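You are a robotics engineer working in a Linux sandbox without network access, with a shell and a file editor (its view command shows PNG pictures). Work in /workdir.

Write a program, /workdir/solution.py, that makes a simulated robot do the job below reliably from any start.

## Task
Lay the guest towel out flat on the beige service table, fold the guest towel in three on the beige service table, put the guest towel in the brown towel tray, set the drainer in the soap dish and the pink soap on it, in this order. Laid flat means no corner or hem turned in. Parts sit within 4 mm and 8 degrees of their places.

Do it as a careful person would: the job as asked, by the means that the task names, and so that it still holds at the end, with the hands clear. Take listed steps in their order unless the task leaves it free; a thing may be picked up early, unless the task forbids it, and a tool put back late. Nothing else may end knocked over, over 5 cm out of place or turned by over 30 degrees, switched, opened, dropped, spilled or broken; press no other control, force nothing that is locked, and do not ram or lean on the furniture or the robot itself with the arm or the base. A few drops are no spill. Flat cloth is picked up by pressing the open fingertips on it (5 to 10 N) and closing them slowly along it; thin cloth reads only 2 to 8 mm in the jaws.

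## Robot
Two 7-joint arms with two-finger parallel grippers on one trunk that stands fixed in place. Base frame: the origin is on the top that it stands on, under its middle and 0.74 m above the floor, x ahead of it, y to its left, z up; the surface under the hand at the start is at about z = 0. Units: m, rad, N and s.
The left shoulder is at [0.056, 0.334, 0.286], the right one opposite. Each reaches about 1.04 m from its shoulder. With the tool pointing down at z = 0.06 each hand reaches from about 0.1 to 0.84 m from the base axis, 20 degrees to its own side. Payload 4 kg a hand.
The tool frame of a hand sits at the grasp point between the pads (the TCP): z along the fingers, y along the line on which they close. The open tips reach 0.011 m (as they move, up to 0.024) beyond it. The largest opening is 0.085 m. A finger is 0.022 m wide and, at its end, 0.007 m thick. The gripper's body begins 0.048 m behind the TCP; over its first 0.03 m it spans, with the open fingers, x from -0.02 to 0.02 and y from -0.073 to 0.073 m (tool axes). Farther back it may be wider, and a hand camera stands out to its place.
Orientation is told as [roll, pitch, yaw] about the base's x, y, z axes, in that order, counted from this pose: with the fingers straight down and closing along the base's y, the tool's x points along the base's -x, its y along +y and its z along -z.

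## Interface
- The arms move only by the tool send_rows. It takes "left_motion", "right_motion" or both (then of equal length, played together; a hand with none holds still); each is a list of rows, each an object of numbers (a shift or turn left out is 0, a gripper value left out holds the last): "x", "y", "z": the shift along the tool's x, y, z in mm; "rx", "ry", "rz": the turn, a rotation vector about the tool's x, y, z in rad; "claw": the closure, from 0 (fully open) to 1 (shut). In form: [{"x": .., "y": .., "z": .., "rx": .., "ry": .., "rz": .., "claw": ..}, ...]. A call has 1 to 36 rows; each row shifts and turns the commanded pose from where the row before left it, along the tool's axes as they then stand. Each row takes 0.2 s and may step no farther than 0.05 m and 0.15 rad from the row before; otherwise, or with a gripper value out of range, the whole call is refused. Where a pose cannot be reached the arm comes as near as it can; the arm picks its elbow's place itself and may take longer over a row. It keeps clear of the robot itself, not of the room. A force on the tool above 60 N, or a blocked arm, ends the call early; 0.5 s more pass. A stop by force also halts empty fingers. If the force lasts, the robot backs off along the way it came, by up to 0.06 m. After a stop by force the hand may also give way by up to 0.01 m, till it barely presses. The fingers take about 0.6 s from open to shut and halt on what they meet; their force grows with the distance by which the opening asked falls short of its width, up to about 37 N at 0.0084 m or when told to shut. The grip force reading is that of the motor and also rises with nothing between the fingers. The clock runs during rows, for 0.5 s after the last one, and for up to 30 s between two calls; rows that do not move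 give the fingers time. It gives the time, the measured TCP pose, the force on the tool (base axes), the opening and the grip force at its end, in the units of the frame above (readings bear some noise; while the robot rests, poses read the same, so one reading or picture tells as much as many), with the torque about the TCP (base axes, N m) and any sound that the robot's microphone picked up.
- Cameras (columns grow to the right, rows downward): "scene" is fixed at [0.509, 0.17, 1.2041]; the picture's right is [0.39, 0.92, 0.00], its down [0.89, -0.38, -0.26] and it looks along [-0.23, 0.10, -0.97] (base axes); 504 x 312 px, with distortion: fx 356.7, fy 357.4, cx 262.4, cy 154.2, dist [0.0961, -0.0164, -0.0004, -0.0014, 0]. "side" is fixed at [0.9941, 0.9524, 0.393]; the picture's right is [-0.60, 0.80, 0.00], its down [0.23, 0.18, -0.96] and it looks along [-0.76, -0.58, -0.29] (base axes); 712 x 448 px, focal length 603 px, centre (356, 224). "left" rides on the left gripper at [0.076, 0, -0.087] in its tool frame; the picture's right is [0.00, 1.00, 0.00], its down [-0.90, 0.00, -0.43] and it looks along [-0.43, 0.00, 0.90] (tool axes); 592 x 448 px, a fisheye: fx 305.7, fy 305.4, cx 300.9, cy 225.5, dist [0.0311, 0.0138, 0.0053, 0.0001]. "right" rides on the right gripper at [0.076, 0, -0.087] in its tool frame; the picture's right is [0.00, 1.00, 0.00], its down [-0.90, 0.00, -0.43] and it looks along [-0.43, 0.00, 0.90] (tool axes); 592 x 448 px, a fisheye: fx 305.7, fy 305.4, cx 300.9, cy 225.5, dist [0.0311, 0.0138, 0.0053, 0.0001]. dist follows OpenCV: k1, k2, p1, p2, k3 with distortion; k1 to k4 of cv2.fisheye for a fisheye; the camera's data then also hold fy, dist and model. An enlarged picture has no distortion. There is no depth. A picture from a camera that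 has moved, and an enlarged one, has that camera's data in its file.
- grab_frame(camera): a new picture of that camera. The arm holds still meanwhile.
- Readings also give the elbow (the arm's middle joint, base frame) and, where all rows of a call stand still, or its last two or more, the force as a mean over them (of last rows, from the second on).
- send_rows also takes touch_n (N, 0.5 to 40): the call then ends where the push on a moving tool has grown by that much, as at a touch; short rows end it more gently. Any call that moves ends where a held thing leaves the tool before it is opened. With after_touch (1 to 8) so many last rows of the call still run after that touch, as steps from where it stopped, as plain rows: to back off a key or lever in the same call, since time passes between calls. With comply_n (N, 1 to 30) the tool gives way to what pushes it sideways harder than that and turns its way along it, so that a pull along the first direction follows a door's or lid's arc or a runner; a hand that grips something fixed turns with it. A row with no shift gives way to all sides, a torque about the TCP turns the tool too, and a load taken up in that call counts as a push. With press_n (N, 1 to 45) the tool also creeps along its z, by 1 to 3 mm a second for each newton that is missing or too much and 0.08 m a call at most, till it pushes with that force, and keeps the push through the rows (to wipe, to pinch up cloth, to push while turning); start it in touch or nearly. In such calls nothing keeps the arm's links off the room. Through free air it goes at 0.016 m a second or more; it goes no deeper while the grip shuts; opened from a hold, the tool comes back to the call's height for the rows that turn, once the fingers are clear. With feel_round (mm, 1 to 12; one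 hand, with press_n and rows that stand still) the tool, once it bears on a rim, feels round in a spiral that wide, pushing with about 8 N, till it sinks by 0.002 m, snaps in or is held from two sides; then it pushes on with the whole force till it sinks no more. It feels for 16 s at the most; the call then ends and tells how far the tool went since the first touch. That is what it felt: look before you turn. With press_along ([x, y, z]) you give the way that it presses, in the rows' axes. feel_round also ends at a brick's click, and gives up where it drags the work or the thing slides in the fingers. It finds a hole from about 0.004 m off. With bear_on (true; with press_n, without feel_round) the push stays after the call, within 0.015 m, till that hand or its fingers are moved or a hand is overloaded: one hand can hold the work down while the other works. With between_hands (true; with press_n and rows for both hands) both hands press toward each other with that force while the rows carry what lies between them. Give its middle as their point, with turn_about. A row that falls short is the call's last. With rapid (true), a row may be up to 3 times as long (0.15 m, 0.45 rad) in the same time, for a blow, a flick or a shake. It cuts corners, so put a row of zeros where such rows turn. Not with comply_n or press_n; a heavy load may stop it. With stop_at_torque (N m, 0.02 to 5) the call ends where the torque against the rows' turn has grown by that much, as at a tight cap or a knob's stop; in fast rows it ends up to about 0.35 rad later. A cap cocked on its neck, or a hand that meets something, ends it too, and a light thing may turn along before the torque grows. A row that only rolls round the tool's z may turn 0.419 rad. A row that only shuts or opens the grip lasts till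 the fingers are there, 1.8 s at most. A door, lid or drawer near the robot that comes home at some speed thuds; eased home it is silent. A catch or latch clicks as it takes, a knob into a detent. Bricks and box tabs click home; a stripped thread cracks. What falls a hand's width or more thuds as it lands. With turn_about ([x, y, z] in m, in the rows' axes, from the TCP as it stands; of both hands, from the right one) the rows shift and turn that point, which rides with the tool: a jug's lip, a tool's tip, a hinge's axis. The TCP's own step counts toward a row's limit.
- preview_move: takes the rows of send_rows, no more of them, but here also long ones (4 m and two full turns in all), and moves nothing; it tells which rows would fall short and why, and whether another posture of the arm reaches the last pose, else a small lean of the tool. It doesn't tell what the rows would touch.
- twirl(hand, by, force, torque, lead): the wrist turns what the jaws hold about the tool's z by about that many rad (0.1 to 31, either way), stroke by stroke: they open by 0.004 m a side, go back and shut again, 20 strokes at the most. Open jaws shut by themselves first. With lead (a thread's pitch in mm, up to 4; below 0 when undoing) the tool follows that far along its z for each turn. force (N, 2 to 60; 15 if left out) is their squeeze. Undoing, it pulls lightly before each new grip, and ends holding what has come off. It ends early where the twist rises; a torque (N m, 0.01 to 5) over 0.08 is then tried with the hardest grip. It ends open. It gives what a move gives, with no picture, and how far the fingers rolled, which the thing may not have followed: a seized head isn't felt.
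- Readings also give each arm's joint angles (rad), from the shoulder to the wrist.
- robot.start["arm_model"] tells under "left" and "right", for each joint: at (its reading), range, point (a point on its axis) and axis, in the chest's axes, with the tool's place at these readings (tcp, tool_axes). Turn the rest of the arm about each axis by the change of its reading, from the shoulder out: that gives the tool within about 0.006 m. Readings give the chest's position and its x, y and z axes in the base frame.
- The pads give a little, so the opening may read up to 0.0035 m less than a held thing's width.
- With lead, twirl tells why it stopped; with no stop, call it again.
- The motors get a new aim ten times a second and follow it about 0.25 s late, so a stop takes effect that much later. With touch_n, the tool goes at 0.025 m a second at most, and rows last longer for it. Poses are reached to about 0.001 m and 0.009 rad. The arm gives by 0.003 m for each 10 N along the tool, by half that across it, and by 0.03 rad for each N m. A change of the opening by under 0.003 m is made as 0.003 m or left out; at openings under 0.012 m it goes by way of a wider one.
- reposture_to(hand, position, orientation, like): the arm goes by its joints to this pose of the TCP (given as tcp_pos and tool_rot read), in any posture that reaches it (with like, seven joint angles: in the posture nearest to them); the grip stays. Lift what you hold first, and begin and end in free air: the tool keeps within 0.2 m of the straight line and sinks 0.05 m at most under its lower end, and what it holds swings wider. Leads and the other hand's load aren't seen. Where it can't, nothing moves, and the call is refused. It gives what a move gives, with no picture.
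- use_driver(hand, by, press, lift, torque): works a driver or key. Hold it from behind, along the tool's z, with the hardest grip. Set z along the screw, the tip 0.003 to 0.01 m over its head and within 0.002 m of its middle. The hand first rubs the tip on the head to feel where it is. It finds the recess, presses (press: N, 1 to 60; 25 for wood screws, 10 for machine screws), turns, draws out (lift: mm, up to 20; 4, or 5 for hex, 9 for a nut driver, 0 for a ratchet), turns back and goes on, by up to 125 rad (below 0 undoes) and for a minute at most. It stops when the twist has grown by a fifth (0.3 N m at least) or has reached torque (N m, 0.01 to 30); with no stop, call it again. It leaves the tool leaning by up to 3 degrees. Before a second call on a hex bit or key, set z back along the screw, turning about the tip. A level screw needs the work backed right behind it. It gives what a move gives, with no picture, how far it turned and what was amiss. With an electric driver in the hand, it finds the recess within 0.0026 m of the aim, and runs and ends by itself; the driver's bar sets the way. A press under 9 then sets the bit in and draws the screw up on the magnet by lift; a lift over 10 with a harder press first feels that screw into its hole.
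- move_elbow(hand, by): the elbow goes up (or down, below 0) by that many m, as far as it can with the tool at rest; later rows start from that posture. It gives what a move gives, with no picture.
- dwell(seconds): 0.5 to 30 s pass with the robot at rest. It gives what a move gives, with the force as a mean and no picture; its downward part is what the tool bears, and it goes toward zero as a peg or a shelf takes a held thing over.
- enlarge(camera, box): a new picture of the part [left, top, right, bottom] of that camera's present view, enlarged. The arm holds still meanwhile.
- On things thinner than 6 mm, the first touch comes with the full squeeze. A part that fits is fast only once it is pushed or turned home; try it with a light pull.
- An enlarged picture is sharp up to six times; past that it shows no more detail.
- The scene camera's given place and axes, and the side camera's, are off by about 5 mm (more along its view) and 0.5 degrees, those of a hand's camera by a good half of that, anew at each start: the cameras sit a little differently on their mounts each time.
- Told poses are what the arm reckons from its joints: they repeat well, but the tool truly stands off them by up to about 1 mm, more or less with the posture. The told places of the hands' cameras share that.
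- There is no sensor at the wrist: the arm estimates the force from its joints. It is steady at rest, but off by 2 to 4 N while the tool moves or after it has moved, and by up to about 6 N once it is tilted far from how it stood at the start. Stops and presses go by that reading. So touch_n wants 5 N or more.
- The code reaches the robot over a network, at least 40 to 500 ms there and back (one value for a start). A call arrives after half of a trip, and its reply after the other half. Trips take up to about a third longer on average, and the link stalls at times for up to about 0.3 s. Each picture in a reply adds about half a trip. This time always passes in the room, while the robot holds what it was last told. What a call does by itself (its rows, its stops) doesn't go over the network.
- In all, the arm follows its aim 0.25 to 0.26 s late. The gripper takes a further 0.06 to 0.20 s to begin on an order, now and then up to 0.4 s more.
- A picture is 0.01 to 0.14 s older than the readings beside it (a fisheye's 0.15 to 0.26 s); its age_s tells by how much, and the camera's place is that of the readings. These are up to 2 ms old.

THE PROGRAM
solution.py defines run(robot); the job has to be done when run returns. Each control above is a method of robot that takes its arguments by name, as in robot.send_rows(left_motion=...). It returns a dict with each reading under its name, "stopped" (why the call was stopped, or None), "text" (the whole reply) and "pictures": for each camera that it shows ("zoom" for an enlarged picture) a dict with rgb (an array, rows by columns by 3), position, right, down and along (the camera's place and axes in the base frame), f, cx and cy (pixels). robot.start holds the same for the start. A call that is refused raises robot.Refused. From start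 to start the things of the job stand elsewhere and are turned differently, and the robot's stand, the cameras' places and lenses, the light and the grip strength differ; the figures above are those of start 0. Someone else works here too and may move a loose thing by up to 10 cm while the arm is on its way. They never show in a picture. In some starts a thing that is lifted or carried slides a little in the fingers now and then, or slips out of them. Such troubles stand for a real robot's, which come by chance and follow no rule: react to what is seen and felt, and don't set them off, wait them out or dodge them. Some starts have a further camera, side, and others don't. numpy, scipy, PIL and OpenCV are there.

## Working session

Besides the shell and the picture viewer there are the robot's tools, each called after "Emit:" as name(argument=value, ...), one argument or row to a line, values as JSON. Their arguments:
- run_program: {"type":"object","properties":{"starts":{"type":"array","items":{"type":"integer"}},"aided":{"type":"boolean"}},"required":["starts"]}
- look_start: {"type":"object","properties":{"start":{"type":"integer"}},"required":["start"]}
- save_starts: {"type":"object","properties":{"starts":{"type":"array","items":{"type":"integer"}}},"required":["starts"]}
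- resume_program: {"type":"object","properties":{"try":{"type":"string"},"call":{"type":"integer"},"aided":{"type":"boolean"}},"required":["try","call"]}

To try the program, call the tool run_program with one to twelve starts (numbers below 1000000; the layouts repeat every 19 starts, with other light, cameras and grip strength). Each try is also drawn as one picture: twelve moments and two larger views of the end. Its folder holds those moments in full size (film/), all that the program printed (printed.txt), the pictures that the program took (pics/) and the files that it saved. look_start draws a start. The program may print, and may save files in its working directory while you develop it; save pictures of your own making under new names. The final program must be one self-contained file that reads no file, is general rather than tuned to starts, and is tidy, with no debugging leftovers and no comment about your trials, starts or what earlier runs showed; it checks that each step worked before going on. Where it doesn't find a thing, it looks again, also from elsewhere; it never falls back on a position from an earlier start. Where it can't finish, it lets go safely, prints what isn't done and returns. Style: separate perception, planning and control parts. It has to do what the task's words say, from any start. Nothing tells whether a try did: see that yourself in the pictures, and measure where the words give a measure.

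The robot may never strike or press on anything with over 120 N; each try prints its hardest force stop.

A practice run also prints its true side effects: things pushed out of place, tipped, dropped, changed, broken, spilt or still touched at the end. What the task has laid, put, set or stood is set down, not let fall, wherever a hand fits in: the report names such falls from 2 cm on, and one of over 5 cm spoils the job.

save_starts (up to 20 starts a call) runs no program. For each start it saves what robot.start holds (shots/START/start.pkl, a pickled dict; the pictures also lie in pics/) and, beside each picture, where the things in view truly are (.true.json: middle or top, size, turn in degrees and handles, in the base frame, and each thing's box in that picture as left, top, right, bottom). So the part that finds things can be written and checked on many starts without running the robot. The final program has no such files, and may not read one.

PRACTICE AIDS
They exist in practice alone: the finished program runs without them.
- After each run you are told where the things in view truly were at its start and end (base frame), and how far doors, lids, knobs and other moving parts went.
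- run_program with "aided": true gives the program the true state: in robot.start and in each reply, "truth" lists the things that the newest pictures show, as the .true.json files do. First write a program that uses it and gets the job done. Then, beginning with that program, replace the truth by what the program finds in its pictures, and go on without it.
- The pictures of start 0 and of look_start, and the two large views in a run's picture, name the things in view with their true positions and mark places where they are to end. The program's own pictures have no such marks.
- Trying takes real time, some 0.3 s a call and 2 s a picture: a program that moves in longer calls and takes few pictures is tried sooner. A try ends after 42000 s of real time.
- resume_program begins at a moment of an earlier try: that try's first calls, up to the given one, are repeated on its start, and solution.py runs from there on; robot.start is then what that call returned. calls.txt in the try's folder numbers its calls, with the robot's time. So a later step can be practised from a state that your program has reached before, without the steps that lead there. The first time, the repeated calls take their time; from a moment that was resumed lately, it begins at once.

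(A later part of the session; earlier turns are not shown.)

```bash
cd /workdir && cat src/10_camera.py src/11_things.py src/12_towel.py src/22_table.py
```

```text
# ======================================================================================
# Perception: cameras
# ======================================================================================

def clear_of_fingers(x, y):
    """Whether a hand camera's picture point, in focal lengths, is clear of the open fingers."""
    finger = (np.abs(x) > 0.30) & (y > 0.10 + 0.7 * np.maximum(np.abs(x) - 0.47, 0))
    return ~finger & (y < 0.5)


class View:
    """A picture with the geometry of its camera."""

    def __init__(self, picture, error=(0.0, 0.0)):
        self.rgb = np.asarray(picture["rgb"])[..., :3].astype(np.float32)
        left, _, right = np.linalg.svd(np.array([picture[k] for k in ("right", "down", "along")], float))
        self.axes = left @ right
        self.place = np.array(picture["position"], float) - error @ self.axes[:2]
        self.focal = np.array([picture["f"], picture.get("fy") or picture["f"]], float)
        self.centre = np.array([picture["cx"], picture["cy"]], float)
        self.size = np.array(self.rgb.shape[1::-1])
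        self.fisheye = picture.get("model") == "fisheye"
        self.bend = np.zeros(5) if picture.get("dist") is None else np.array(picture["dist"], float)

    def _distort(self, flat):
        square = np.minimum((flat ** 2).sum(-1, keepdims=True), 3.0)
        if self.fisheye:
            return flat * np.polyval([*self.bend[3::-1], 1], square)
        k1, k2, p1, p2, k3 = self.bend
        skew = np.array([p2, p1])
        return flat * (np.polyval([k3, k2, k1, 1], square) + 2 * (flat @ skew)[..., None]) + square * skew

    def project(self, points):
        local = (np.asarray(points) - self.place) @ self.axes.T
        if self.fisheye:
            flat = unit(local[..., :2]) * np.arctan2(norm(local[..., :2]), local[..., 2])[..., None]
        else:
            flat = local[..., :2] / np.maximum(local[..., 2:], 1e-6)
        return self._distort(flat) * self.focal + self.centre

    def on_plane(self, pixels, z):
        """Where the pixels' rays meet the level plane at that height."""
        flat = seen = (np.asarray(pixels, float) - self.centre) / self.focal
        for _ in range(12):
            flat = flat + 0.8 * (seen - self._distort(flat))
        if self.fisheye:
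            flat = unit(flat) * np.tan(np.minimum(norm(flat), 1.5))[..., None]
        rays = at_height(flat, 1.0) @ self.axes
        return self.place[XY] + rays[..., XY] * ((z - self.place[Z]) / np.minimum(rays[..., Z], -0.05))[..., None]

    def usable(self, pixels, border=3):
        inside = ((pixels >= border) & (pixels <= self.size - 1 - border)).all(-1)
        flat = (pixels - self.centre) / self.focal
        return inside & clear_of_fingers(flat[..., 0], flat[..., 1]) if self.fisheye else inside

    def shows(self, points):
        return self.usable(self.project(points))

    def sample(self, image, points):
        """The image's values at the points of a grid in the room."""
        pixels = self.project(points).astype(np.float32)
        return cv2.remap(image, pixels[..., 0], pixels[..., 1], cv2.INTER_LINEAR, borderMode=cv2.BORDER_REPLICATE)


def camera_error(views, boxes):
    """How far a camera's told place is off, to its right and down, from two looks at one box."""
    slides = []
    for view, box in zip(views, boxes):
        sight = at_height(box.centre, box.top) - view.place
        slides.append(view.axes[:2, XY] - np.outer(view.axes[:2, Z], sight[XY] / sight[Z]))
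    return np.linalg.solve((slides[0] - slides[1]).T, boxes[0].centre - boxes[1].centre)


# ======================================================================================
# Perception: the rigid things
# ======================================================================================

# Hue and least strength of each colour, in the plane of log red and log blue over green,
# counted from the colour of the table top.
COLOURS = {"wood": (-1.08, 0.14), "pink": (0.25, 0.08), "brown": (-0.15, 0.04), "blue": (2.3, 0.09)}
ROUNDING = {"soap": 0.004}
LEAST_MATCH = {"towel tray": 0.55, "soap tray": 0.4, "dish": 0.52, "drainer": 0.42, "soap": 0.45}


def ramp(value, low, high):
    return np.clip((value - low) / (high - low), 0, 1)


def chroma(logs):
    return logs[..., [0, 2]] - logs[..., [1]]


def evidence(logs, name):
    """For each pixel, from 1 where it looks like the thing to -1 where like its ground; 0 can't tell."""
    red = logs[..., 0]
    tint = chroma(logs) - np.median(chroma(logs)[red >= np.median(red)], 0)
    glare = ramp(red, red.max() - 0.2, red.max() - 0.1)

    def like(colour):
        hue, least = COLOURS[colour]
        return ramp(tint @ heading(hue) - 0.8 * np.abs(tint @ normal(heading(hue))), least / 2, 1.5 * least)

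    blue, wood = like("blue") * (1 - glare), like("wood")
    chance = {"towel tray": like("brown"), "soap tray": blue, "dish": (1 - blue) * (1 - 0.6 * wood), "drainer": wood,
              "soap": np.maximum(like("pink"), 0.75 * glare * (1 - wood))}[name]
    return ((2 * chance - 1) * (logs.max(-1) > np.median(red) - 1.6)).astype(np.float32)


def rough_place(view, signs, shape, reach):
    """The best match of a box's border within reach of where the shape stands, and its score."""
    cell, band = shape.width / 24, shape.width / 8
    half = math.ceil(norm(shape.corners(band)[0] - shape.centre) / cell)
    patch = cell * np.moveaxis(np.mgrid[-half:half + 1, -half:half + 1], 0, -1)
    count = half + math.ceil(reach / cell)
    cells = at_height(shape.centre + cell * np.moveaxis(np.mgrid[-count:count + 1, -count:count + 1], 0, -1), shape.top)
    plan = view.sample(signs, cells) * view.shows(cells)
    matches = []
    for angle in np.arange(0, math.pi, math.pi / 45):
        distance = replace(shape, centre=np.zeros(2), angle=angle).distance(patch)
        inner, outer = (distance < 0) & (distance > -band), (distance > 0) & (distance < band)
        scores = cv2.matchTemplate(plan, (inner / inner.sum() - outer / outer.sum()).astype(np.float32), cv2.TM_CCORR)
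        row, column = np.unravel_index(scores.argmax(), scores.shape)
        matches.append((replace(shape, centre=cells[row + half, column + half, XY], angle=angle), scores.max() / 2))
    return max(matches, key=lambda match: match[1])


def border_steps(view, image, box, name, blur):
    """How much each of the image's channels falls across the box's silhouette, all along it."""
    corners, offsets, rounding = box.corners(), np.linspace(-2.2, 2.2, 10), ROUNDING.get(name, 0.0)
    sides = np.roll(corners, -1, 0) - corners
    outward = -normal(unit(sides))
    facing = ((view.place[XY] - corners) * outward).sum(-1) > 0
    z = box.top - np.where(facing, SIZES[name][2] - rounding, rounding)
    along = corners + np.linspace(0.1, 0.9, 25)[:, None, None] * sides
    points = at_height(along + blur * offsets[:, None, None, None] * outward, z).reshape(len(offsets), -1, 3)
    weights = -offsets * np.exp(-offsets ** 2 / 2)
    steps = np.tensordot(2 * weights / np.abs(weights).sum(), np.atleast_3d(view.sample(image, points)), 1)
    return steps * view.shows(points).all(0)[:, None]


def best_nearby(box, rate, step):
    """The box, shifted and turned a little so that it rates best."""
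    def nudged(steps):
        return replace(box, centre=box.centre + step * steps[:2], angle=box.angle + 2 * step * steps[2] / box.length)

    options = {"initial_simplex": np.vstack([np.zeros(3), np.eye(3)]), "xatol": 0.02}
    return nudged(optimize.minimize(lambda steps: -rate(nudged(steps)), np.zeros(3), method="Nelder-Mead", options=options).x)


def find_box(view, name, shape, reach):
    """The thing's box within reach of where the shape stands, and from 0 to 1 how well it matches."""
    logs = np.log(cv2.GaussianBlur(view.rgb, (0, 0), 0.8) + 6)
    signs, colours = evidence(logs, name), np.ascontiguousarray(chroma(logs))
    box, _ = rough_place(view, signs, shape, reach)
    wide, fine = box.width / 14, max(0.0015, 1.5 * norm(view.place - at_height(box.centre, box.top)) / view.focal[0])

    def match(box):
        return border_steps(view, signs, box, name, wide).mean() / 2

    box = best_nearby(box, match, wide)
    box = best_nearby(box, lambda box: np.tanh(norm(border_steps(view, colours, box, name, fine)) / 0.5).mean(), fine)
    return box, match(box)


def standing_at(things, name, centre, angle):
    """A thing's box at a place, as high as it stands on what is there."""
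    floors = {"soap tray": TRAY_FLOOR, "towel tray": TRAY_FLOOR} if name in SMALL else {}
    if name in SMALL[1:] and "dish" in things:
        floors["dish"] = things["dish"].top - DISH_DEPTH
    if name == "soap" and "drainer" in things:
        floors["drainer"] = things["drainer"].top
    floor = max((z for below, z in floors.items() if things[below].distance(centre) < 0), default=0.0)
    return Box(centre, angle, *SIZES[name][:2], floor + SIZES[name][2])


def sits_on(box, base, shift, turn):
    return norm(box.centre - base.centre) < shift and abs(nearest_turn(box.angle - base.angle, 0.0)) < turn


# ======================================================================================
# Perception: the towel
# ======================================================================================

CLOTH_THICKNESS, HEAP_IN_TUB = 0.005, 0.045


def square(size):
    return np.ones((size, size), np.uint8)


def cloth_mask(rgb, zoom):
    """The teal pixels, whatever their brightness, out to where the colour has half faded."""
    red, green, blue = cv2.split(cv2.resize(cv2.GaussianBlur(rgb, (0, 0), 0.7), None, fx=zoom, fy=zoom))
    tint = green - red
    teal = ((blue - green < 0.5 * tint) & (tint > 0.11 * (green + red + 12))).astype(np.uint8)
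    teal = cv2.morphologyEx(teal, cv2.MORPH_OPEN, square(5))
    strong = 2 * tint > cv2.dilate(tint, square(13)) + cv2.erode(tint, square(13))
    return cv2.erode(teal, square(5)) | (cv2.dilate(teal, square(7)) & strong)


@dataclass(frozen=True)
class Tip:
    """A pointed place of an outline, with the directions of the two edges that leave it."""
    index: int
    place: np.ndarray
    ahead: np.ndarray
    behind: np.ndarray
    bluntness: float
    waviness: float

    @property
    def angle(self):
        return math.acos(np.clip(self.ahead @ self.behind, -1, 1))

    @property
    def inward(self):
        return unit(self.ahead + self.behind)

    @property
    def crispness(self):
        """From 0 to 1: how much it looks like a corner that lies flat and alone."""
        flaws = [(self.angle - math.pi / 2) / 0.22, max(self.bluntness - 0.004, 0) / 0.002,
                 max(self.waviness - 0.0008, 0) / 0.0006]
        return math.exp(-np.square(flaws).sum() / 2)


class Outline:
    """The towel's silhouette on the table: a point every millimetre, anticlockwise."""

    def __init__(self, points, seen, view):
        self.points, self.seen, self.view = points, seen, view
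        self.whole = seen.all()
        self.polygon = points.astype(np.float32)
        self.area = cv2.contourArea(self.polygon)
        self.centre = points.mean(0)
        centre, sides, degrees = cv2.minAreaRect(self.polygon)
        self.box = Box(np.array(centre), math.radians(degrees + 90 * (sides[1] > sides[0])), max(sides), min(sides))

    @classmethod
    def find(cls, view, z=CLOTH_THICKNESS):
        """The outline of the largest patch of cloth in a view, or None."""
        zoom = 2
        patches = cv2.findContours(cloth_mask(view.rgb, zoom), cv2.RETR_EXTERNAL, cv2.CHAIN_APPROX_NONE)[0]
        patch = max(patches, key=cv2.contourArea, default=None)
        if patch is None or cv2.contourArea(patch) < 1000:
            return None
        pixels = ndimage.gaussian_filter1d((patch[:, 0] + 0.5) / zoom - 0.5, 2.5, axis=0, mode="wrap")
        points = view.on_plane(pixels, z)
        if cross(points, np.roll(points, -1, 0)).sum() < 0:
            points = points[::-1]
        points = np.vstack([points, points[:1]])
        run = np.r_[0, np.cumsum(norm(np.diff(points, axis=0)))]
        points = np.stack([np.interp(np.arange(0, run[-1], 0.001), run, axis) for axis in points.T], -1)
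        return cls(points, view.shows(at_height(points, z)), view) if len(points) > 200 else None

    def depth(self, xy):
        """How far a point lies inside the outline."""
        return cv2.pointPolygonTest(self.polygon, (float(xy[0]), float(xy[1])), True)

    def stretch(self, first, last):
        """The points from one index on to another."""
        return self.points[(first + np.arange((last - first) % len(self.points) + 1)) % len(self.points)]

    def tips(self):
        back, on = self.points - np.roll(self.points, 22, 0), np.roll(self.points, -22, 0) - self.points
        turn = np.arctan2(cross(back, on), (back * on).sum(-1))
        tips = []
        for i in np.flatnonzero((turn > 0.6) & (turn == ndimage.maximum_filter1d(turn, 41, mode="wrap"))):
            edges = self.stretch(i + 8, i + 42), self.stretch(i - 42, i - 8)[::-1]
            (a, ahead), (b, behind) = lines = [fit_line(edge) for edge in edges]
            place = meeting(a, ahead, b, behind)
            bluntness = norm(self.points - place).min()
            waviness = max(np.abs(cross(way, edge - point)).max() for edge, (point, way) in zip(edges, lines))
            tips.append(Tip(i, place if bluntness < 0.006 else self.points[i], ahead, behind, bluntness, waviness))
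        return tips

    def is_flat(self):
        """Whether it is the whole rectangle, with no corner or hem turned in."""
        tips = self.tips()
        if len(tips) < 4 or self.area < 0.96 * TOWEL_LENGTH * TOWEL_WIDTH:
            return False
        corners = [min(tips, key=lambda tip: norm(tip.place - corner)) for corner in self.box.corners()]
        places = np.array([tip.place for tip in corners])
        sides = norm(places - np.roll(places, -1, 0)) / ([TOWEL_LENGTH, TOWEL_WIDTH] * 2)
        crisp = all(abs(tip.angle - math.pi / 2) < 0.25 and tip.bluntness < 0.0065 for tip in corners)
        return crisp and 0.963 < sides.min() and sides.max() < 1.08

    def rectangle(self, angle):
        """The rectangle that its edges follow, with the length about along an angle."""
        frame = Box(self.box.centre, nearest_turn(self.box.angle, angle, math.pi / 2), 0.0, 0.0)
        low, high = np.percentile(frame.local(self.points), (8, 92), axis=0)
        return Box(frame.world((low + high) / 2), frame.angle, *(high - low))

    def end_corners(self, inward):
        """The two corners, anticlockwise, of the end from which an angle points into the towel."""
        places = np.array([tip.place for tip in self.tips()]).reshape(-1, 2)
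        return [min(places[norm(places - corner) < 0.025], key=lambda place: norm(place - corner), default=corner)
                for corner in self.rectangle(inward).corners()[1:3]]

    def flap_length(self, inward):
        """How far the hem's dark line lies from the fold at least; None where no line shows."""
        box = self.rectangle(inward)
        along = np.arange(0.03 - box.length / 2, box.length / 2 - 0.02, 0.001)
        across = np.arange(0.012 - box.width / 2, box.width / 2 - 0.012, 0.004)
        grid = at_height(box.world(np.stack(np.meshgrid(along, across), -1)), 2 * CLOTH_THICKNESS)
        logs = np.log(cv2.GaussianBlur(self.view.rgb[..., 1:].mean(-1), (0, 0), 0.7) + 6)
        lines = ndimage.gaussian_filter(self.view.sample(logs, grid), (1, 2), order=(0, 2))
        path, strength = strongest_seam(np.clip(lines / (np.median(np.abs(lines), 1, keepdims=True) + 1e-9), -3, 6))
        return along[min(path)] + box.length / 2 if strength > 3 else None

    def shift_to(self, later, near, reach=0.07):
        """The shift that lays the part near a place on a later outline, or None if none does."""
        if later is None or not later.seen.any():
            return None
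        if self.depth(near) > 0.035:
            return np.zeros(2) if later.depth(near) > 0.015 else None
        part = self.points[::4][norm(self.points[::4] - near) < reach]
        shifts = (np.indices((31, 31)).reshape(2, -1).T - 15) * 0.0015
        gaps = cKDTree(later.points[later.seen]).query(part + shifts[:, None], distance_upper_bound=0.02)[0]
        costs = np.minimum(gaps, 0.008).mean(1) + 0.03 * norm(shifts)
        return shifts[costs.argmin()] if costs.min() < 0.005 else None


def strongest_seam(values):
    """The columns of the unbroken path down through the rows with the highest mean, and that mean."""
    totals = [values[0]]
    for row in values[1:]:
        totals.append(row + ndimage.grey_dilation(totals[-1], structure=[-1.0, 0.0, -1.0]))
    path = [totals[-1].argmax()]
    for row in totals[-2::-1]:
        steps = np.abs(np.arange(len(row)) - path[-1])
        path.append(np.where(steps <= 1, row - steps, -np.inf).argmax())
    return path, totals[-1].max() / len(values)


def fit_line(points):
    """A point on the best straight line, and its direction from the first point to the last."""
    middle = points.mean(0)
    direction = np.linalg.svd(points - middle, full_matrices=False)[2][0]
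    return middle, direction * math.copysign(1, direction @ (points[-1] - points[0]))


def meeting(a, a_direction, b, b_direction):
    return a + a_direction * cross(b - a, b_direction) / (cross(a_direction, b_direction) or 1e-9)


# ======================================================================================
# Planning: where the towel can lie, and where to take hold of it
# ======================================================================================

class Table:
    """The free part of the table top, between the robot and the things that stand on it."""
    CELL = 0.005

    def __init__(self, boxes):
        posts = [*BASES.values(), np.zeros(2)]
        corners = np.vstack([box.corners() for box in boxes] + posts)
        self.origin = corners.min(0) - 0.08
        counts = ((corners.max(0) + 0.08 - self.origin) / self.CELL).astype(int)
        self.cells = self.origin + self.CELL * np.moveaxis(np.indices(counts), 0, -1)
        hull = ConvexHull(corners).equations
        self.rooms = np.min([0.025 - (self.cells @ hull[:, :2].T + hull[:, 2]).max(-1)]
                            + [box.distance(self.cells) for box in boxes]
                            + [norm(self.cells - post) - 0.05 for post in posts], 0)

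    def room(self, xy):
        """The distance to the nearest thing or to the end of the known top."""
        index = np.rint((xy - self.origin) / self.CELL).astype(int)
        return self.rooms[np.clip(index[..., 0], 0, self.rooms.shape[0] - 1),
                          np.clip(index[..., 1], 0, self.rooms.shape[1] - 1)]

    def least_room(self, shape, origins, angles):
        """The room round and inside a shape, for each origin and angle."""
        middle = np.mean(shape, 0)
        points = np.vstack([ring(middle + scale * (shape - middle), step) for scale, step in ((1, 0.04), (0.7, 0.06), (0.3, 0.08))])
        return self.room(origins[:, None] + turned(points, np.reshape(angles, (-1, 1)))).min(1)

    def places(self, shape, angles, each, count, wanted):
        """A spread of the roomiest origins and angles for a shape."""
        origins, found = self.cells[::2, ::2][self.rooms[::2, ::2] > 0], []
        for angle in angles:
            rooms = self.least_room(shape, origins, angle)
            for rank in range(each):
                best = rooms.argmax()
                found.append((*origins[best], angle, crowding(rooms[best], wanted) + 0.03 * rank))
                rooms[norm(origins - origins[best]) < 0.035] = -1.0
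        found = np.array(sorted(found, key=lambda place: place[3])[:count])
        return found[:, :2], found[:, 2]


def crowding(room, wanted):
    return np.maximum(1 - room / wanted, 0) ** 2 + np.maximum(-room / 0.02, 0) ** 2


DRAG = 0.04
CORNER_GAP, CORNER_DEPTH, CORNER_INSET = 0.05, 0.02, 0.02
PARCEL_GAP, PARCEL_DEPTH = 0.06, 0.025
GATHERED = CORNER_DEPTH + CORNER_GAP / 2
DIAGONAL = math.hypot(TOWEL_LENGTH, TOWEL_WIDTH)
SPANS = np.array([TOWEL_WIDTH, TOWEL_LENGTH, DIAGONAL]) - 2 * CORNER_INSET


@dataclass(frozen=True)
class Grip:
    """A pinch on the cloth. The fingers close across the direction `along`.

    The cloth lies to the left of that direction (side 1), to its right (-1) or on both sides (0).
    """
    spot: np.ndarray
    along: float
    side: int = 0
    gap: float = CORNER_GAP


@dataclass(frozen=True)
class Hold:
    """A way to hold the towel up: the grips, how far apart they end and how far the cloth hangs."""
    grips: tuple
    span: float
    hang: float
    neat: bool = False
    pile: float = 0.025
    drag: float = DRAG
    drop: float = 0.012

    @property
    def slack(self):
        return self.span > 0 and not self.neat

    @property
    def footprint(self):
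        """The ground that the cloth sweeps, from the middle of the grips, dragged along x."""
        half = max(self.span / 2 + CORNER_INSET, 0.07)
        back = half if self.span < SPANS[1] + 0.03 else 0.14
        reach = -self.hang - self.drag
        return np.array([(GATHERED, half), (reach, back), (reach, -back), (GATHERED, -half)])


ONE_HANDED = Hold((), 0.0, DIAGONAL - 0.05, drop=0.02)


def hang_for(span):
    """How far the towel hangs from two corners that are taut at this distance."""
    return np.interp(span, SPANS + (0.03, -0.02, 0), (TOWEL_LENGTH, TOWEL_WIDTH, TOWEL_WIDTH)) - GATHERED


def corner_grip(corner, along, side):
    return Grip(corner + CORNER_INSET * along + side * CORNER_DEPTH * normal(along), bearing(along), side)


def edge_grips(first, second):
    """Grips near two corners that follow each other anticlockwise, closing across their edge."""
    along = unit(second - first)
    return corner_grip(first, along, 1), corner_grip(second, -along, -1)


def tip_grip(tip, towards):
    """A grip on a tip, across the edge that leads towards a place; a narrow tip is taken whole."""
    if tip.angle < math.radians(68):
        return Grip(tip.place + 0.025 * tip.inward, bearing(tip.inward))
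    along, side = max((tip.ahead, 1), (tip.behind, -1), key=lambda edge: edge[0] @ (towards - tip.place))
    spot = tip.place + CORNER_DEPTH / math.sin(min(tip.angle, 2.0) / 2) * tip.inward
    return Grip(spot, bearing(along), side)


def hem_likeness(outline, first, second):
    """From 0 to 1: how much the outline between two tips looks like one whole hem."""
    line = second.place - first.place
    bow = cross(unit(line), outline.stretch(first.index, second.index) - first.place)
    short = min((side - norm(line) for side in (TOWEL_WIDTH, TOWEL_LENGTH)), key=abs)
    flaws = [short / (0.025 if short > 0 else 0.015), bow.min() / 0.02, bow.max() / 0.025]
    return math.exp(-np.square(flaws).sum() / 2)


def corner_chance(tip, last_held):
    """The chance that a tip is a corner of the towel. What hung lowest ends up far from the hands."""
    chance = np.interp(math.degrees(tip.angle), (70, 100, 125), (0.45, 0.3, 0.05))
    if len(last_held):
        chance *= np.interp(norm(last_held - tip.place).min(), (0.12, 0.25), (1.0, 1.5))
    return chance + (0.95 - chance) * tip.crispness


def pair_holds(outline, last_held):
    """Holds by two tips, the most promising first."""
    rated = []
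    for first, second in itertools.permutations(outline.tips(), 2):
        hem = hem_likeness(outline, first, second)
        if hem < 0.1 and (first.index > second.index or hem_likeness(outline, second, first) >= 0.1):
            continue
        if hem > 0.4 and min(first.angle, second.angle) > math.radians(68):
            grips = edge_grips(first.place, second.place)
        else:
            grips = tip_grip(first, second.place), tip_grip(second, first.place)
        apart = norm(grips[0].spot - grips[1].spot)
        if apart < 0.15:
            continue
        promise = corner_chance(first, last_held) * corner_chance(second, last_held) * (1 + 3 * hem)
        if len(last_held) == 2:
            was_diagonal = norm(last_held[0] - last_held[1]) > SPANS[1] + 0.03
            held_again = sum(norm(last_held - grip.spot).min() < 0.05 for grip in grips)
            promise *= (0.25 if was_diagonal else 1.0, 1.0, 0.1)[held_again]
        if apart > SPANS[1] + 0.02:
            promise *= 0.7 if outline.area < 0.6 * TOWEL_LENGTH * TOWEL_WIDTH else 0.02
        span = max(apart, SPANS[min(np.searchsorted(SPANS, apart - 0.015), 2)])
        if hem > 0.7 and min(first.crispness, second.crispness) > 0.4:
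            rated.append((promise, Hold(grips, apart, hang_for(apart), neat=True)))
        else:
            rated.append((promise, Hold(grips, span, hang_for(span))))
        for turns in ((1, 0), (0, 1), (1, 1)):
            crosswise = tuple(replace(grip, along=grip.along + turn * (grip.side or 1) * math.pi / 2, side=0)
                              for grip, turn in zip(grips, turns))
            rated.append((0.6 * promise, Hold(crosswise, span, hang_for(span))))
    return [hold for _, hold in sorted(rated, key=lambda pair: -pair[0])]


def tip_holds(outline, last_held):
    """Holds by one tip, the likeliest corner first."""
    tips = sorted(outline.tips(), key=lambda tip: -corner_chance(tip, last_held))
    return [replace(ONE_HANDED, grips=(tip_grip(tip, outline.centre),)) for tip in tips]


def bunch_holds(outline, middle, angle):
    """Holds by a wide pinch into the heap, along a line and nearer to its ends if that can be."""
    spots = [middle + offset * heading(angle) for offset in (0.05, -0.05, 0.025, -0.025, 0.0)]
    return [Hold((Grip(spot, angle + math.pi / 2, gap=0.07),), 0.0, 0.38, pile=0.05, drop=0.035)
            for spot in spots if outline.depth(spot) > 0.015]


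def fold_edge_hold(outline, inward):
    """A hold on the half folded towel by the ends of its fold."""
    grips = edge_grips(*outline.end_corners(inward))
    return Hold(grips, norm(grips[0].spot - grips[1].spot), outline.rectangle(inward).length - GATHERED, neat=True)


def parcel_hold(outline, inward):
    """A hold on the folded towel by the middle of one end, through all its layers."""
    first, second = outline.end_corners(inward)
    along = unit(second - first)
    grip = Grip((first + second) / 2 + PARCEL_DEPTH * normal(along), bearing(along), 1, PARCEL_GAP)
    return Hold((grip,), 0.0, TOWEL_WIDTH - GATHERED, neat=True, pile=0.035, drag=0.02, drop=0.025)
```

```bash
cd /workdir && cat src/24_planner.py src/20_kinematics.py
```

```text
# ======================================================================================
# Planning: hand paths
# ======================================================================================

HOVER = 0.10
VIEW_LINE, CLOSE_VIEW = -0.29, 0.19
LAYING_ARC = (0.0, 1.0), (0.25, 0.88), (0.5, 0.68), (0.8, 0.36)
FOLD_ARCH, FOLD_HEIGHT, FOLD_GAP, FOLD_SWEEP = 0.06, 0.022, 0.025, 0.035
FOLD_TILTS, SIDE_LEANS = (0.5, 0.35, 0.2), (0.0, 0.3, -0.3, 0.5, -0.5)
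GRIP_DEPTH = {"drainer": 0.013, "soap": 0.017}
FINGER_ROOM, CARRY_ROOM = 0.008, 0.011


def rest_pose(hand):
    out = heading(0.3 if hand == "left" else -0.3)
    return pose(BASES[hand] + 0.37 * out, 0.30, bearing(out) + math.pi, OPEN, 0.3 * out)


def variants(*counts):
    return np.indices(counts).reshape(len(counts), -1)


def low_pose(hand, xy, z, yaw, gap, tilt=np.zeros(2)):
    """A pose near the table; to reach it the hand leans only so that both tips stay level."""
    return pose(xy, z, yaw, gap, least_lean(hand, xy, z, heading(yaw), tilt))


def grip_pose(hand, spot, along, gap, flipped, tilt=np.zeros(2)):
    """The pose for a grip, with the hand turned one way round or the other."""
    yaw = nearest_turn(along, easy_yaw(hand, spot) - math.pi / 2) + math.pi * flipped
    return low_pose(hand, spot, CLOTH_THICKNESS, yaw, gap, tilt)


def viewing_pose(point, height, yaw, lean):
    """The pose whose camera sees a point from that height above it, just ahead of the fingers."""
    axes = tool_axes(pose(point[XY], 0.0, yaw, OPEN, lean))
    sight = axes @ CAMERA_AXES.T @ [0.0, VIEW_LINE, 1.0]
    tip = point + sight * (height / sight[..., Z])[..., None] - axes @ CAMERA_PLACE
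    return pose(tip[..., XY], tip[..., Z], yaw, OPEN, lean)


def moved_with(poses, before, after):
    """The poses, carried along by a box that goes to another one's place."""
    turn = nearest_turn(after.angle - before.angle, 0.0)
    return pose(after.centre + turned(poses[..., XY] - before.centre, turn), poses[..., Z] + after.top - before.top,
                poses[..., YAW] + turn, poses[..., GAP], turned(poses[..., LEAN], turn))


def turn_across(drags, line, other_way):
    """The turn that sets a line across the drag, the short way round or the other."""
    turn = nearest_turn(drags + math.pi / 2 - line, 0.0)
    return turn - other_way * math.pi * np.where(turn < 0, -1, 1)


def release_stage(carries, gap=CORNER_GAP, sweep=0.0):
    ends = {hand: altered(path[-1], gap=gap) for hand, path in carries.items()}
    return stage(**{hand: [end, altered(end, sweep), altered(end, sweep, z=HOVER)] for hand, end in ends.items()})


def laying_stages(held, twists, hold, ends, drags, turn, floor=0.0, shares=(0.0, 0.25, 0.5, 0.75, 1.0)):
    """From the held poses: hang the towel up, turn it, pull it taut and drag it out to the ends."""
    way, middle = heading(drags), np.mean([poses[..., XY] for poses in held.values()], 0)
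    top = min(max(hold.hang, 0.4 * hold.slack) + hold.pile + 0.03, 0.53)
    starts, hoists, pulls, carries = ends - (hold.hang + hold.drag) * way, {}, {}, {}
    for (hand, now), twist in zip(held.items(), twists):
        arm, yaw = now[..., XY] - middle, now[..., YAW] + turn + twist
        hoists[hand] = [air_pose(hand, middle + share * (starts - middle) + turned(arm, share * turn), top,
                                 now[..., YAW] + share * turn + twist, 0.0) for share in shares]
        out = unit(turned(arm, turn))
        pulls[hand] = [air_pose(hand, starts + out * (SPANS[2] / 2 + 0.005), top, yaw, 0.0)]
        end = ends + out * hold.span / 2
        carries[hand] = [air_pose(hand, end - ((1 - along) * hold.hang + hold.drag) * way,
                                  floor + up * hold.hang + 0.025, yaw, 0.0) for along, up in LAYING_ARC]
        carries[hand] += [low_pose(hand, end - hold.drag * way, floor + hold.drop + 0.03, yaw, 0.0),
                          low_pose(hand, end, floor + hold.drop, yaw, 0.0)]
    stages = {"hoist": stage(**hoists)}
    if hold.slack:
        stages["pull"] = stage(**pulls)
    return {**stages, "carry": stage(**carries), "release": release_stage(carries)}


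def shifted_plan(plan, shifts):
    """The plan with each hand's path shifted, up to where the towel is hoisted."""
    early = itertools.takewhile(lambda name: name != "hoist", plan)
    return {**plan, **{name: {hand: altered(plan[name][hand], shifts[hand]) for hand in shifts} for name in early}}


class Planner:
    """Makes candidate paths and picks the best. A plan maps its stages to each hand's waypoints."""

    def __init__(self, hands, things):
        self.hands, self.things = hands, things
        self.arms = {hand: Arm(hands.robot.start, hand) for hand in HANDS}
        self.rest_joints = {hand: self.arms[hand].follow(np.array([[-0.3, -0.08, 0, 1.9, 0, 1.0, 0]]),
                                                         rest_pose(hand)[None], 12)[0][0] for hand in HANDS}

    def walls(self):
        return [wall for name in ("tub", "towel tray") if name in self.things for wall in rim_walls(self.things[name])]

    def solids(self):
        """What the hands keep clear of; the soap tray counts as full."""
        full = TRAY_FLOOR + SIZES["soap"][2]
        return self.walls() + [replace(box, top=full) for name, box in self.things.items() if name == "soap tray"]

    def rate(self, stages, count, solids=None, from_rest=False):
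        """Each candidate's cost; infinite where it can't be played."""
        joints = self.rest_joints if from_rest else {hand: self.hands.joints(hand) for hand in HANDS}
        poses = {hand: rest_pose(hand) for hand in HANDS} if from_rest else self.hands.aim
        rehearsal = Rehearsal(self.arms, joints, poses, self.solids() if solids is None else solids, count)
        for paths in stages.values():
            rehearsal.play(paths)
        costs = np.full(count, np.inf)
        costs[rehearsal.alive] = rehearsal.costs()
        return costs

    def choose(self, options, solids=None):
        """The cheapest plan among batches of candidates with their extra costs, or None."""
        best, least = None, np.inf
        for stages, extra in options:
            costs = self.rate(stages, len(extra), solids) + extra
            i = costs.argmin()
            if costs[i] < least:
                least = costs[i]
                best = {name: {hand: path[i % len(path)] for hand, path in paths.items()}
                        for name, paths in stages.items()}
        return best

    def approach(self, targets):
        """Rise, then go to the targets; a hand without one goes to rest."""
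        return stage(**{hand: [altered(now, z=max(now[Z], HOVER)), targets.get(hand, rest_pose(hand))]
                        for hand, now in self.hands.aim.items()})

    def retreat(self):
        return self.choose([({"approach": self.approach({})}, np.zeros(1))])

    def _looking(self, hand, poses):
        return {"approach": self.approach({hand: poses}), "camera": stage(**{hand: [poses]})}

    def look(self, points):
        """A pose from which one hand's camera sees as many of the points as it can."""
        middle = at_height((points.min(0) + points.max(0)) / 2, 0.0)
        turn, tilt, height = variants(11, 4, 6)
        options = []
        for hand in HANDS:
            lean = 0.2 * tilt[:, None] * unit(middle[XY] - BASES[hand])
            poses = viewing_pose(middle, 0.30 + 0.07 * height, easy_yaw(hand, middle[XY]) + 0.35 * (turn - 5), lean)
            axes = tool_axes(poses)
            camera = poses[:, :3] + axes @ CAMERA_PLACE
            local = (at_height(points, 0.0) - camera[:, None]) @ axes @ CAMERA_AXES.T
            flat = unit(local[..., :2]) * np.arctan2(norm(local[..., :2]), local[..., 2])[..., None]
            seen = clear_of_fingers(flat[..., 0], flat[..., 1] + 0.02) & (flat[..., 1] > -0.68) & (norm(flat) < 0.88)
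            extra = 15 * (1 - seen.mean(1)) + 0.08 * height + 2 * norm(unit(camera - middle)[:, XY]) ** 2
            keep = np.argsort(extra)[:120]
            options.append((self._looking(hand, poses[keep]), extra[keep]))
        return self.choose(options)

    def close_look(self, hand, box, yaw):
        """A pose from which the hand's camera sees a small thing from close above, at about that yaw."""
        turn, tilt = variants(5, 4)
        lean = 0.15 * tilt[:, None] * unit(box.centre - BASES[hand])
        poses = viewing_pose(at_height(box.centre, box.top), CLOSE_VIEW, yaw + 0.3 * (turn - 2), lean)
        return self.choose([(self._looking(hand, poses), 0.3 * np.abs(turn - 2) + 0.6 * tilt)])

    def transfer(self, hand, name, goal):
        """Grip a small thing by two sides, carry it low over the others and set it down as the goal stands."""
        thing, others = self.things[name], [self.things[other] for other in SMALL if other != name]
        side, tilt, offset, high = variants(4, 5, 3, 2)
        yaw = nearest_turn(thing.angle + side * math.pi / 2, easy_yaw(hand, thing.centre), 2 * math.pi)
        span = np.where(side % 2, thing.length, thing.width)
        spot = thing.centre + 0.012 * (offset - 1)[:, None] * heading(yaw)
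        fingers = np.array([spot + x * heading(yaw) + sign * (span / 2 + y)[:, None] * normal(heading(yaw))
                            for x in (-0.012, 0.0, 0.012) for y in np.linspace(0, 2 * FINGER_ROOM, 5) for sign in (1, -1)])
        floor = np.max([box.top * (box.distance(fingers) < 0).any(0)
                        for box in others + rim_walls(self.things["soap tray"])], 0)
        lifted = np.maximum(floor + 0.002 - tip_rise(span) - (thing.top - GRIP_DEPTH[name]), 0)
        grip = pose(spot, thing.top - GRIP_DEPTH[name] + lifted, yaw, np.minimum(span + 2 * FINGER_ROOM, OPEN),
                    0.15 * (tilt - 2)[:, None] * heading(yaw))
        held = altered(grip, gap=span)
        put = moved_with(held, thing, goal)
        bottom = max(thing.top - SIZES[name][2], *(box.top for box in others)) + CARRY_ROOM + 0.04 * high
        level = grip[:, Z] + bottom - (thing.top - SIZES[name][2])
        free = altered(put, gap=np.minimum(span + 1.5 * FINGER_ROOM, OPEN))
        over = altered(grip, z=thing.top + 0.02, gap=OPEN)
        stages = {
            "approach": self.approach({hand: altered(over, z=HOVER)}),
            "over": stage(**{hand: [over]}),
            "descend": stage(**{hand: [altered(grip, z=thing.top + 0.004)]}),
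            "touch": stage(**{hand: [grip]}),
            "grip": stage(**{hand: [held]}),
            "carry": stage(**{hand: [altered(held, z=level), altered(put, z=level), altered(put, rise=CARRY_ROOM)]}),
            "put": stage(**{hand: [put]}),
            "release": stage(**{hand: [free, altered(free, z=HOVER)]}),
        }
        extra = 300 * lifted + side % 2 + 0.5 * np.abs(tilt - 2) + 0.7 * np.abs(offset - 1) + 6 * high
        extra[(span > OPEN - 0.012) | (GRIP_DEPTH[name] - lifted - tip_rise(span) < 0.004)] = np.inf
        return self.choose([(stages, extra)], self.walls())


class ClothPlanner:
    """The plans that lay out, fold and carry the towel."""

    def __init__(self, planner):
        self.planner, self.things = planner, planner.things
        self._layout = self._flat = None

    def table(self):
        return Table([self.things[name] for name in STANDING])

    def _pinching(self, pinches, pile=0.025):
        """The stages that bring the hands down on the cloth and lift it a little."""
        return {
            "approach": self.planner.approach({h: altered(p, z=HOVER + pile - 0.025, gap=OPEN) for h, p in pinches.items()}),
            "descend": stage(**{h: [altered(p, z=pile + 0.04), altered(p, z=pile)] for h, p in pinches.items()}),
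            "touch": stage(**{h: [p] for h, p in pinches.items()}),
            "shut": stage(**{h: [altered(p, gap=0.03), altered(p, gap=0.0)] for h, p in pinches.items()}),
            "lift": stage(**{h: [altered(p, z=pile + 0.02, gap=0.0)] for h, p in pinches.items()}),
        }

    def _folds(self, spots, inward, reach, height, tilts, leans):
        """For a batch of hems, the ways to carry their gripped spots over; the variants of a hem lie together."""
        hem, tilt, lean, *flips = variants(len(inward), len(tilts), len(leans), 2, 2)
        way, tilt = heading(inward[hem]), np.array(tilts)[tilt]
        lean = np.array(leans)[lean, None] * normal(way)
        for hands in itertools.permutations(HANDS):
            pinches, carries = {}, {}
            for hand, spot, flipped in zip(hands, spots, flips):
                pinch = pinches[hand] = grip_pose(hand, spot[hem], inward[hem] + math.pi / 2, CORNER_GAP, flipped, lean)
                carries[hand] = [
                    low_pose(hand, spot[hem] + way * (reach - 2 * GATHERED) * (1 - math.cos(math.pi * share)) / 2,
                             height * share + FOLD_ARCH * math.sin(math.pi * share), pinch[:, YAW], 0.0,
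                             lean - share * tilt[:, None] * way) for share in (0.15, 0.3, 0.5, 0.7, 0.85, 1.0)]
            stages = {**self._pinching(pinches), "lift": stage(**{hand: path[:1] for hand, path in carries.items()}),
                      "carry": stage(**carries), "release": release_stage(carries, FOLD_GAP, FOLD_SWEEP * way)}
            yield stages, 16 * (max(tilts) - tilt) ** 2 + 2.5 * norm(lean)

    def fold(self, grips, reach, layers):
        """Carry a hem that far over the towel. The hands tilt so that it slides off them without curling."""
        inward = np.array([grips[0].along + grips[0].side * math.pi / 2])
        height = FOLD_HEIGHT + (layers - 1) * CLOTH_THICKNESS
        spots = [grip.spot[None] for grip in grips]
        return self.planner.choose(self._folds(spots, inward, reach, height, FOLD_TILTS, SIDE_LEANS))

    def _folding_costs(self, centres, inward, length):
        """How awkward it is to fold one end of a towel of this length that lies at these places."""
        spots = [centres + turned(np.array([CORNER_DEPTH - length / 2, side * SPANS[0] / 2]), inward) for side in (1, -1)]
        costs = []
        for stages, extra in self._folds(spots, inward, 2 * TOWEL_LENGTH / 3, FOLD_HEIGHT, FOLD_TILTS[1:2], SIDE_LEANS[:3]):
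            stages["approach"] = {hand: path[:, 1:] for hand, path in stages["approach"].items()}
            costs.append(self.planner.rate(stages, len(extra), from_rest=True) + extra)
        return np.minimum(np.min(costs, 0).reshape(len(inward), -1).min(1), 6.0)

    def flat_places(self):
        """Middles and angles at which the towel can lie flat and be folded, with a cost."""
        layout = np.vstack([self.things[name].corners() for name in STANDING])
        if self._layout is None or norm(layout - self._layout).max() > 0.02:
            shape = Box(np.zeros(2), 0.0, TOWEL_LENGTH, TOWEL_WIDTH).corners()
            centres, angles = self.table().places(shape, np.arange(24) * math.pi / 24, 10, 120, 0.03)
            costs = self._folding_costs(np.vstack([centres, centres]), np.r_[angles, angles + math.pi], TOWEL_LENGTH)
            self._layout, self._flat = layout, (centres, angles, costs.reshape(2, -1).mean(0))
        return self._flat

    def _roomiest(self, hold, ends, angles, costs, wanted=0.03):
        """The best of some places. A place is where the hands end, the way they drag and a cost."""
        costs = 0.5 * costs + wanted / 0.03 * crowding(self.table().least_room(hold.footprint, ends, angles), wanted)
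        keep = np.argsort(costs)[:40]
        return ends[keep], angles[keep], costs[keep]

    def spreading_places(self, hold):
        """Places for a towel that may come out flat if it is held by a hem, else any with room."""
        side = np.abs(SPANS - hold.span).argmin()
        if side == 2 or abs(SPANS[side] - hold.span) > 0.04:
            ends, angles = self.table().places(hold.footprint, np.arange(24) * math.pi / 12, 4, 64, 0.08)
            return self._roomiest(hold, ends, angles, 0.0, 0.08)
        centres, angles, costs = (np.concatenate([part, part]) for part in self.flat_places())
        angles += side * math.pi / 2 + np.repeat((0, math.pi), len(angles) // 2)
        return self._roomiest(hold, centres + (hold.hang - GATHERED) / 2 * heading(angles), angles, costs)

    def folding_places(self, hold):
        """Places for a half folded towel, held by its fold, at which its other end can be folded."""
        length = hold.hang + GATHERED
        shape = Box(np.zeros(2), 0.0, length, TOWEL_WIDTH).corners()
        centres, angles = self.table().places(shape, np.arange(24) * math.pi / 12, 12, 240, 0.03)
        ends = centres + (length / 2 - GATHERED) * heading(angles)
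        return self._roomiest(hold, ends, angles, 2 * self._folding_costs(centres, angles, length))

    def tray_places(self):
        tray = self.things["towel tray"]
        angles = tray.angle + np.array([0.0, math.pi])
        return tray.centre + (TOWEL_WIDTH / 2 - PARCEL_DEPTH - PARCEL_GAP / 2) * heading(angles), angles, np.zeros(2)

    def lay(self, hold, places, floor=0.0):
        """Pinch the towel, lift it till it hangs free, and drag it out at one of the places."""
        grips = hold.grips
        place, other_way, *flips = variants(len(places[0]), 2, *[2] * len(grips))
        ends, drags, costs = (part[place] for part in places)
        lines = [bearing(b.spot - a.spot) for a, b in zip(grips, grips[::-1])] if hold.span else [grips[0].along]
        twists = [nearest_turn(line - grip.along, 0.0, 2 * math.pi) for line, grip in zip(lines, grips)]
        turn = turn_across(drags, lines[0], other_way)
        overturned = sum(grip.side * np.sin(drags - line - turn) > 0 for line, grip in zip(lines, grips))
        costs = costs + overturned * (10.0 if hold.neat else 0.15 * hold.slack)
        options = []
        for hands in itertools.permutations(HANDS, len(grips)):
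            pinches = {hand: grip_pose(hand, grip.spot, grip.along, grip.gap, flipped)
                       for hand, grip, flipped in zip(hands, grips, flips)}
            stages = {**self._pinching(pinches, hold.pile), **laying_stages(pinches, twists, hold, ends, drags, turn, floor)}
            options.append((stages, np.where(costs < 10, costs, np.inf)))
        return self.planner.choose(options)

    def lay_held(self, holders, hold):
        """Drag out the towel that these hands already hold up."""
        aim, places = self.planner.hands.aim, self.spreading_places(hold)
        place, other_way = variants(len(places[0]), 2)
        ends, drags, costs = (part[place] for part in places)
        line = bearing(aim["left"][XY] - aim["right"][XY]) if hold.span else aim[holders[0]][YAW]
        turn = turn_across(drags, line, other_way)
        held = {hand: aim[hand] for hand in holders}
        stages = laying_stages(held, (0.0, 0.0), hold, ends, drags, turn, shares=(0.25, 0.5, 0.75, 1.0))
        return self.planner.choose([({"approach": self.planner.approach(held), **stages}, costs + 0.2 * np.abs(turn))])


# ======================================================================================
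# Planning: the robot's body
# ======================================================================================

SHOULDER_HEIGHT, UPPER_ARM, FOREARM, WRIST_TO_TIP = 0.286, 0.421, 0.314, 0.335
CAMERA_PLACE = np.array([0.076, 0.0, -0.087 - TCP_TO_TIP])
CAMERA_AXES = np.array([[0.0, 1.0, 0.0], [-0.903, 0.0, -0.43], [-0.43, 0.0, 0.903]])

# Balls that cover a hand (from the TCP): x, y, share of the gap added to y, z and radius.
FINGER_BALLS = [(0, 0.004, 0.5, 0.010, 0.012), (0, 0.008, 0.5, -0.012, 0.015),
                (0, 0.030, 0.25, -0.040, 0.022), (0, 0.048, 0, -0.068, 0.025),
                (0.055, 0.025, 0, -0.170, 0.030)]
HAND_BALLS = np.array(
    [(x, side * y, side * share, z, r) for x, y, share, z, r in FINGER_BALLS for side in (1, -1)]
    + [(0.076, 0, 0, -0.100, 0.026), (-0.045, 0, 0, -0.100, 0.028), (0, 0, 0, -0.085, 0.040),
       (0, 0, 0, -0.130, 0.045), (0, 0, 0, -0.180, 0.048), (0, 0, 0, -0.240, 0.055),
       (0, 0, 0, -0.310, 0.060)])
FINGER_COUNT, HAND_COUNT = 4, len(HAND_BALLS)
FOREARM_SHARES, UPPER_ARM_SHARES = np.array([0.25, 0.5, 0.75]), np.linspace(0, 0.8, 5)
BALL_RADII = np.r_[HAND_BALLS[:, 4], [0.055] * 3, [0.067] * 5]

# Balls that cover the arms' columns and the leaning pole between them: x, y, z and radius.
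FIXED_BALLS = np.array(
    [(*base, z, r) for base in BASES.values()
     for z, r in ((0.03, 0.052), (0.09, 0.052), (0.15, 0.052), (0.22, 0.06), (0.286, 0.067))]
    + [(0, 0, 0.03, 0.05), (0.025, 0, 0.09, 0.04), (-0.05, 0, 0.1, 0.045)]
    + [(-0.27 * rise, 0, 0.1 + rise, 0.03) for rise in np.arange(0.04, 0.9, 0.05)])


def other(hand):
    return HANDS[1 - HANDS.index(hand)]


def easy_yaw(hand, xy):
    """The yaw that centres the wrist in its range: the camera faces away from the shoulder."""
    return bearing(np.asarray(xy) - BASES[hand]) + math.pi


def least_lean(hand, xy, z, towards=None, tilt=np.zeros(2)):
    """The lean nearest to a tilt that lets the arm reach a place with its joints off their ends.

    The fingers lean along the line `towards`, or else along the line from the shoulder.
    """
    offset = np.asarray(xy, float) - BASES[hand]
    towards = unit(offset) if towards is None else towards + 0 * offset
    steps = np.arange(1, 24) // 2 * 0.1 * (-1.0) ** np.arange(23)
    leans = tilt[..., None, :] + steps[:, None] * towards[..., None, :]
    level, down = np.sin(norm(leans))[..., None] * unit(leans), np.cos(norm(leans))
    wrist = offset[..., None, :] - WRIST_TO_TIP * level
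    out, up = norm(wrist), np.asarray(z)[..., None] + WRIST_TO_TIP * down - SHOULDER_HEIGHT
    span = np.hypot(out, up)
    bend = (span ** 2 - UPPER_ARM ** 2 + FOREARM ** 2) / (2 * span * FOREARM)
    forearm = np.arctan2(up, out) - np.arccos(np.clip(bend, -1, 1))
    straightness = np.cos(forearm) * (unit(wrist) * level).sum(-1) - np.sin(forearm) * down
    fine = (span > 0.275) & (span < 0.70) & (out > 0.13) & (straightness > math.cos(1.8))
    return tilt + steps[fine.argmax(-1)][..., None] * towards


def air_pose(hand, xy, z, yaw, gap):
    return pose(xy, z, yaw, gap, least_lean(hand, xy, z))


def ball_gaps(centres, radii, other_centres, other_radii):
    """Surface distances between two sets of balls, for a batch of placements."""
    squares = ((centres ** 2).sum(-1)[..., None] + (other_centres ** 2).sum(-1)[..., None, :]
               - 2 * centres @ np.swapaxes(other_centres, -1, -2))
    return np.sqrt(np.maximum(squares, 0)) - radii[:, None] - other_radii


class Arm:
    """One arm's kinematics, for a batch of postures at a time."""

    def __init__(self, start, hand):
        model, chest = start["arm_model"][hand], np.array(start["chest position"])
        self.zero, self.limits = np.array(model["at"]), np.array(model["range"])
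        self.points, self.axes = np.array(model["point"]) + chest, unit(np.array(model["axis"]))
        self.tool = np.array(model["tool_axes"]).T
        self.tip = np.array(model["tcp"]) + chest + TCP_TO_TIP * self.tool[:, 2]
        self.spins = np.cross(self.axes[:, None], -np.eye(3))

    def forward(self, joints):
        """The fingertips' place, the tool's axes, and a point on and the axis of each joint."""
        angles = (joints - self.zero)[..., None, None]
        turns = np.eye(3) + np.sin(angles) * self.spins + (1 - np.cos(angles)) * (self.spins @ self.spins)
        frame, point = turns[:, 0], np.broadcast_to(self.points[0], (len(joints), 3))
        points, axes = [point], [frame @ self.axes[0]]
        for i in range(1, 7):
            point = point + frame @ (self.points[i] - self.points[i - 1])
            frame = frame @ turns[:, i]
            points.append(point)
            axes.append(frame @ self.axes[i])
        tip = point + frame @ (self.tip - self.points[6])
        return tip, frame @ self.tool, np.stack(points, 1), np.stack(axes, 1)

    def follow(self, joints, poses, rounds=2):
        """Step to the poses by the least joint motion, as the robot does; also the miss."""
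        goal = tool_axes(poses)
        for _ in range(rounds):
            tip, frame, points, axes = self.forward(joints)
            twist = np.cross(frame, goal, axis=1).sum(-1) / 2
            error = np.hstack([poses[:, :3] - tip, 0.3 * twist])
            columns = np.concatenate([np.cross(axes, tip[:, None] - points), 0.3 * axes], -1)
            gram = np.swapaxes(columns, 1, 2) @ columns + 2e-5 * np.eye(6)
            joints = joints + np.clip((columns @ np.linalg.solve(gram, error[..., None]))[..., 0], -0.7, 0.7)
        return joints, norm(error)

    def balls(self, joints, gaps):
        tip, frame, points, _ = self.forward(joints)
        local = np.tile(HAND_BALLS[:, [0, 1, 3]] - (0, 0, TCP_TO_TIP), (len(joints), 1, 1))
        local[..., 1] += HAND_BALLS[:, 2] * np.reshape(gaps, (-1, 1))
        shoulder, elbow, wrist = points[:, 1:2], points[:, 3:4], points[:, 5:6]
        return np.hstack([tip[:, None] + local @ np.swapaxes(frame, 1, 2),
                          wrist + FOREARM_SHARES[:, None] * (elbow - wrist),
                          elbow + UPPER_ARM_SHARES[:, None] * (shoulder - elbow)])


def stage(**paths):
    """Waypoints for one or both hands, as arrays of candidates by waypoints by pose."""
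    return {hand: np.stack(np.broadcast_arrays(*[np.atleast_2d(p) for p in path]), 1)
            for hand, path in paths.items()}


def rows_between(start, end, step=0.045, turn=0.14):
    change = end - start
    return np.maximum(norm(change[..., :3]) / step, 1.05 * norm(change[..., 3:6]) / turn)


class Rehearsal:
    """Plays candidate paths on the arm models and rates them for reach, room and time."""

    def __init__(self, arms, joints, poses, solids, count):
        self.arms, self.solids = arms, solids
        self.joints = {h: np.tile(joints[h], (count, 1)) for h in HANDS}
        self.poses = {h: np.tile(poses[h], (count, 1)) for h in HANDS}
        self.balls = {h: arms[h].balls(self.joints[h], self.poses[h][:, GAP]) for h in HANDS}
        self.alive = np.arange(count)
        self.strain, self.rows = np.zeros(count), np.zeros(count)
        self.least_room = np.minimum(self._room(HANDS).min(1) - 0.003, 0)

    def _room(self, hands):
        """The least room to the things on the table, and to the table and the robot."""
        things = [np.full(len(self.alive), 1.0)]
        robot = [ball_gaps(self.balls["left"], BALL_RADII, self.balls["right"], BALL_RADII).min((1, 2))]
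        for hand in hands:
            balls, radii = self.balls[hand][:, :HAND_COUNT + 3], BALL_RADII[:HAND_COUNT + 3]
            robot.append(ball_gaps(balls, radii, FIXED_BALLS[:, :3], FIXED_BALLS[:, 3]).min((1, 2)))
            robot.append((balls[..., 2] - radii)[:, FINGER_COUNT:].min(1) + 0.01)
            if (balls[..., 2] - radii).min() < 0.1:
                for box in self.solids:
                    away = np.hypot(np.maximum(box.distance(balls), 0), np.maximum(balls[..., 2] - box.top, 0))
                    things.append((away - radii).min(1))
        return np.array([np.min(things, 0), np.min(robot, 0)])

    def _step(self, poses):
        fine, strain = np.ones(len(self.alive), bool), np.zeros(len(self.alive))
        for hand, target in poses.items():
            arm = self.arms[hand]
            joints, miss = arm.follow(self.joints[hand], target)
            slack = np.minimum(joints - arm.limits[:, 0], arm.limits[:, 1] - joints).min(1)
            slack = np.minimum(slack, joints[:, 3] - 0.25)
            fine &= (miss < 0.025) & (slack > 0.03)
            strain += np.maximum(1 - slack / 0.2, 0) ** 2 + 0.15 * joints[:, 2] ** 2
            self.joints[hand], self.poses[hand] = joints, target
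            self.balls[hand] = arm.balls(joints, target[:, GAP])
        things, robot = self._room(poses)
        strain += np.maximum(1 - things / 0.015, 0) ** 2 + 2 * np.maximum(1 - robot / 0.04, 0) ** 2
        self.strain = np.maximum(self.strain, strain)
        return fine & (things > self.least_room[0]) & (robot > self.least_room[1])

    def play(self, paths):
        """Play one stage; the candidates that fail in it drop out."""
        for k in range(max(path.shape[1] for path in paths.values())):
            if not len(self.alive):
                return
            starts = dict(self.poses)
            ends = {h: path[self.alive % len(path), min(k, path.shape[1] - 1)] for h, path in paths.items()}
            rows = np.max([rows_between(starts[h], ends[h]) for h in ends], 0)
            steps, fine = max(1, math.ceil(rows.max() / 1.3)), np.ones(len(self.alive), bool)
            for i in range(1, steps + 1):
                fine &= self._step({h: starts[h] + (ends[h] - starts[h]) * i / steps for h in ends})
            self.rows += rows
            for name in ("alive", "strain", "rows"):
                setattr(self, name, getattr(self, name)[fine])
            for state in (self.joints, self.poses, self.balls):
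                state.update({h: state[h][fine] for h in HANDS})

    def costs(self):
        return self.strain + 0.01 * self.rows
```

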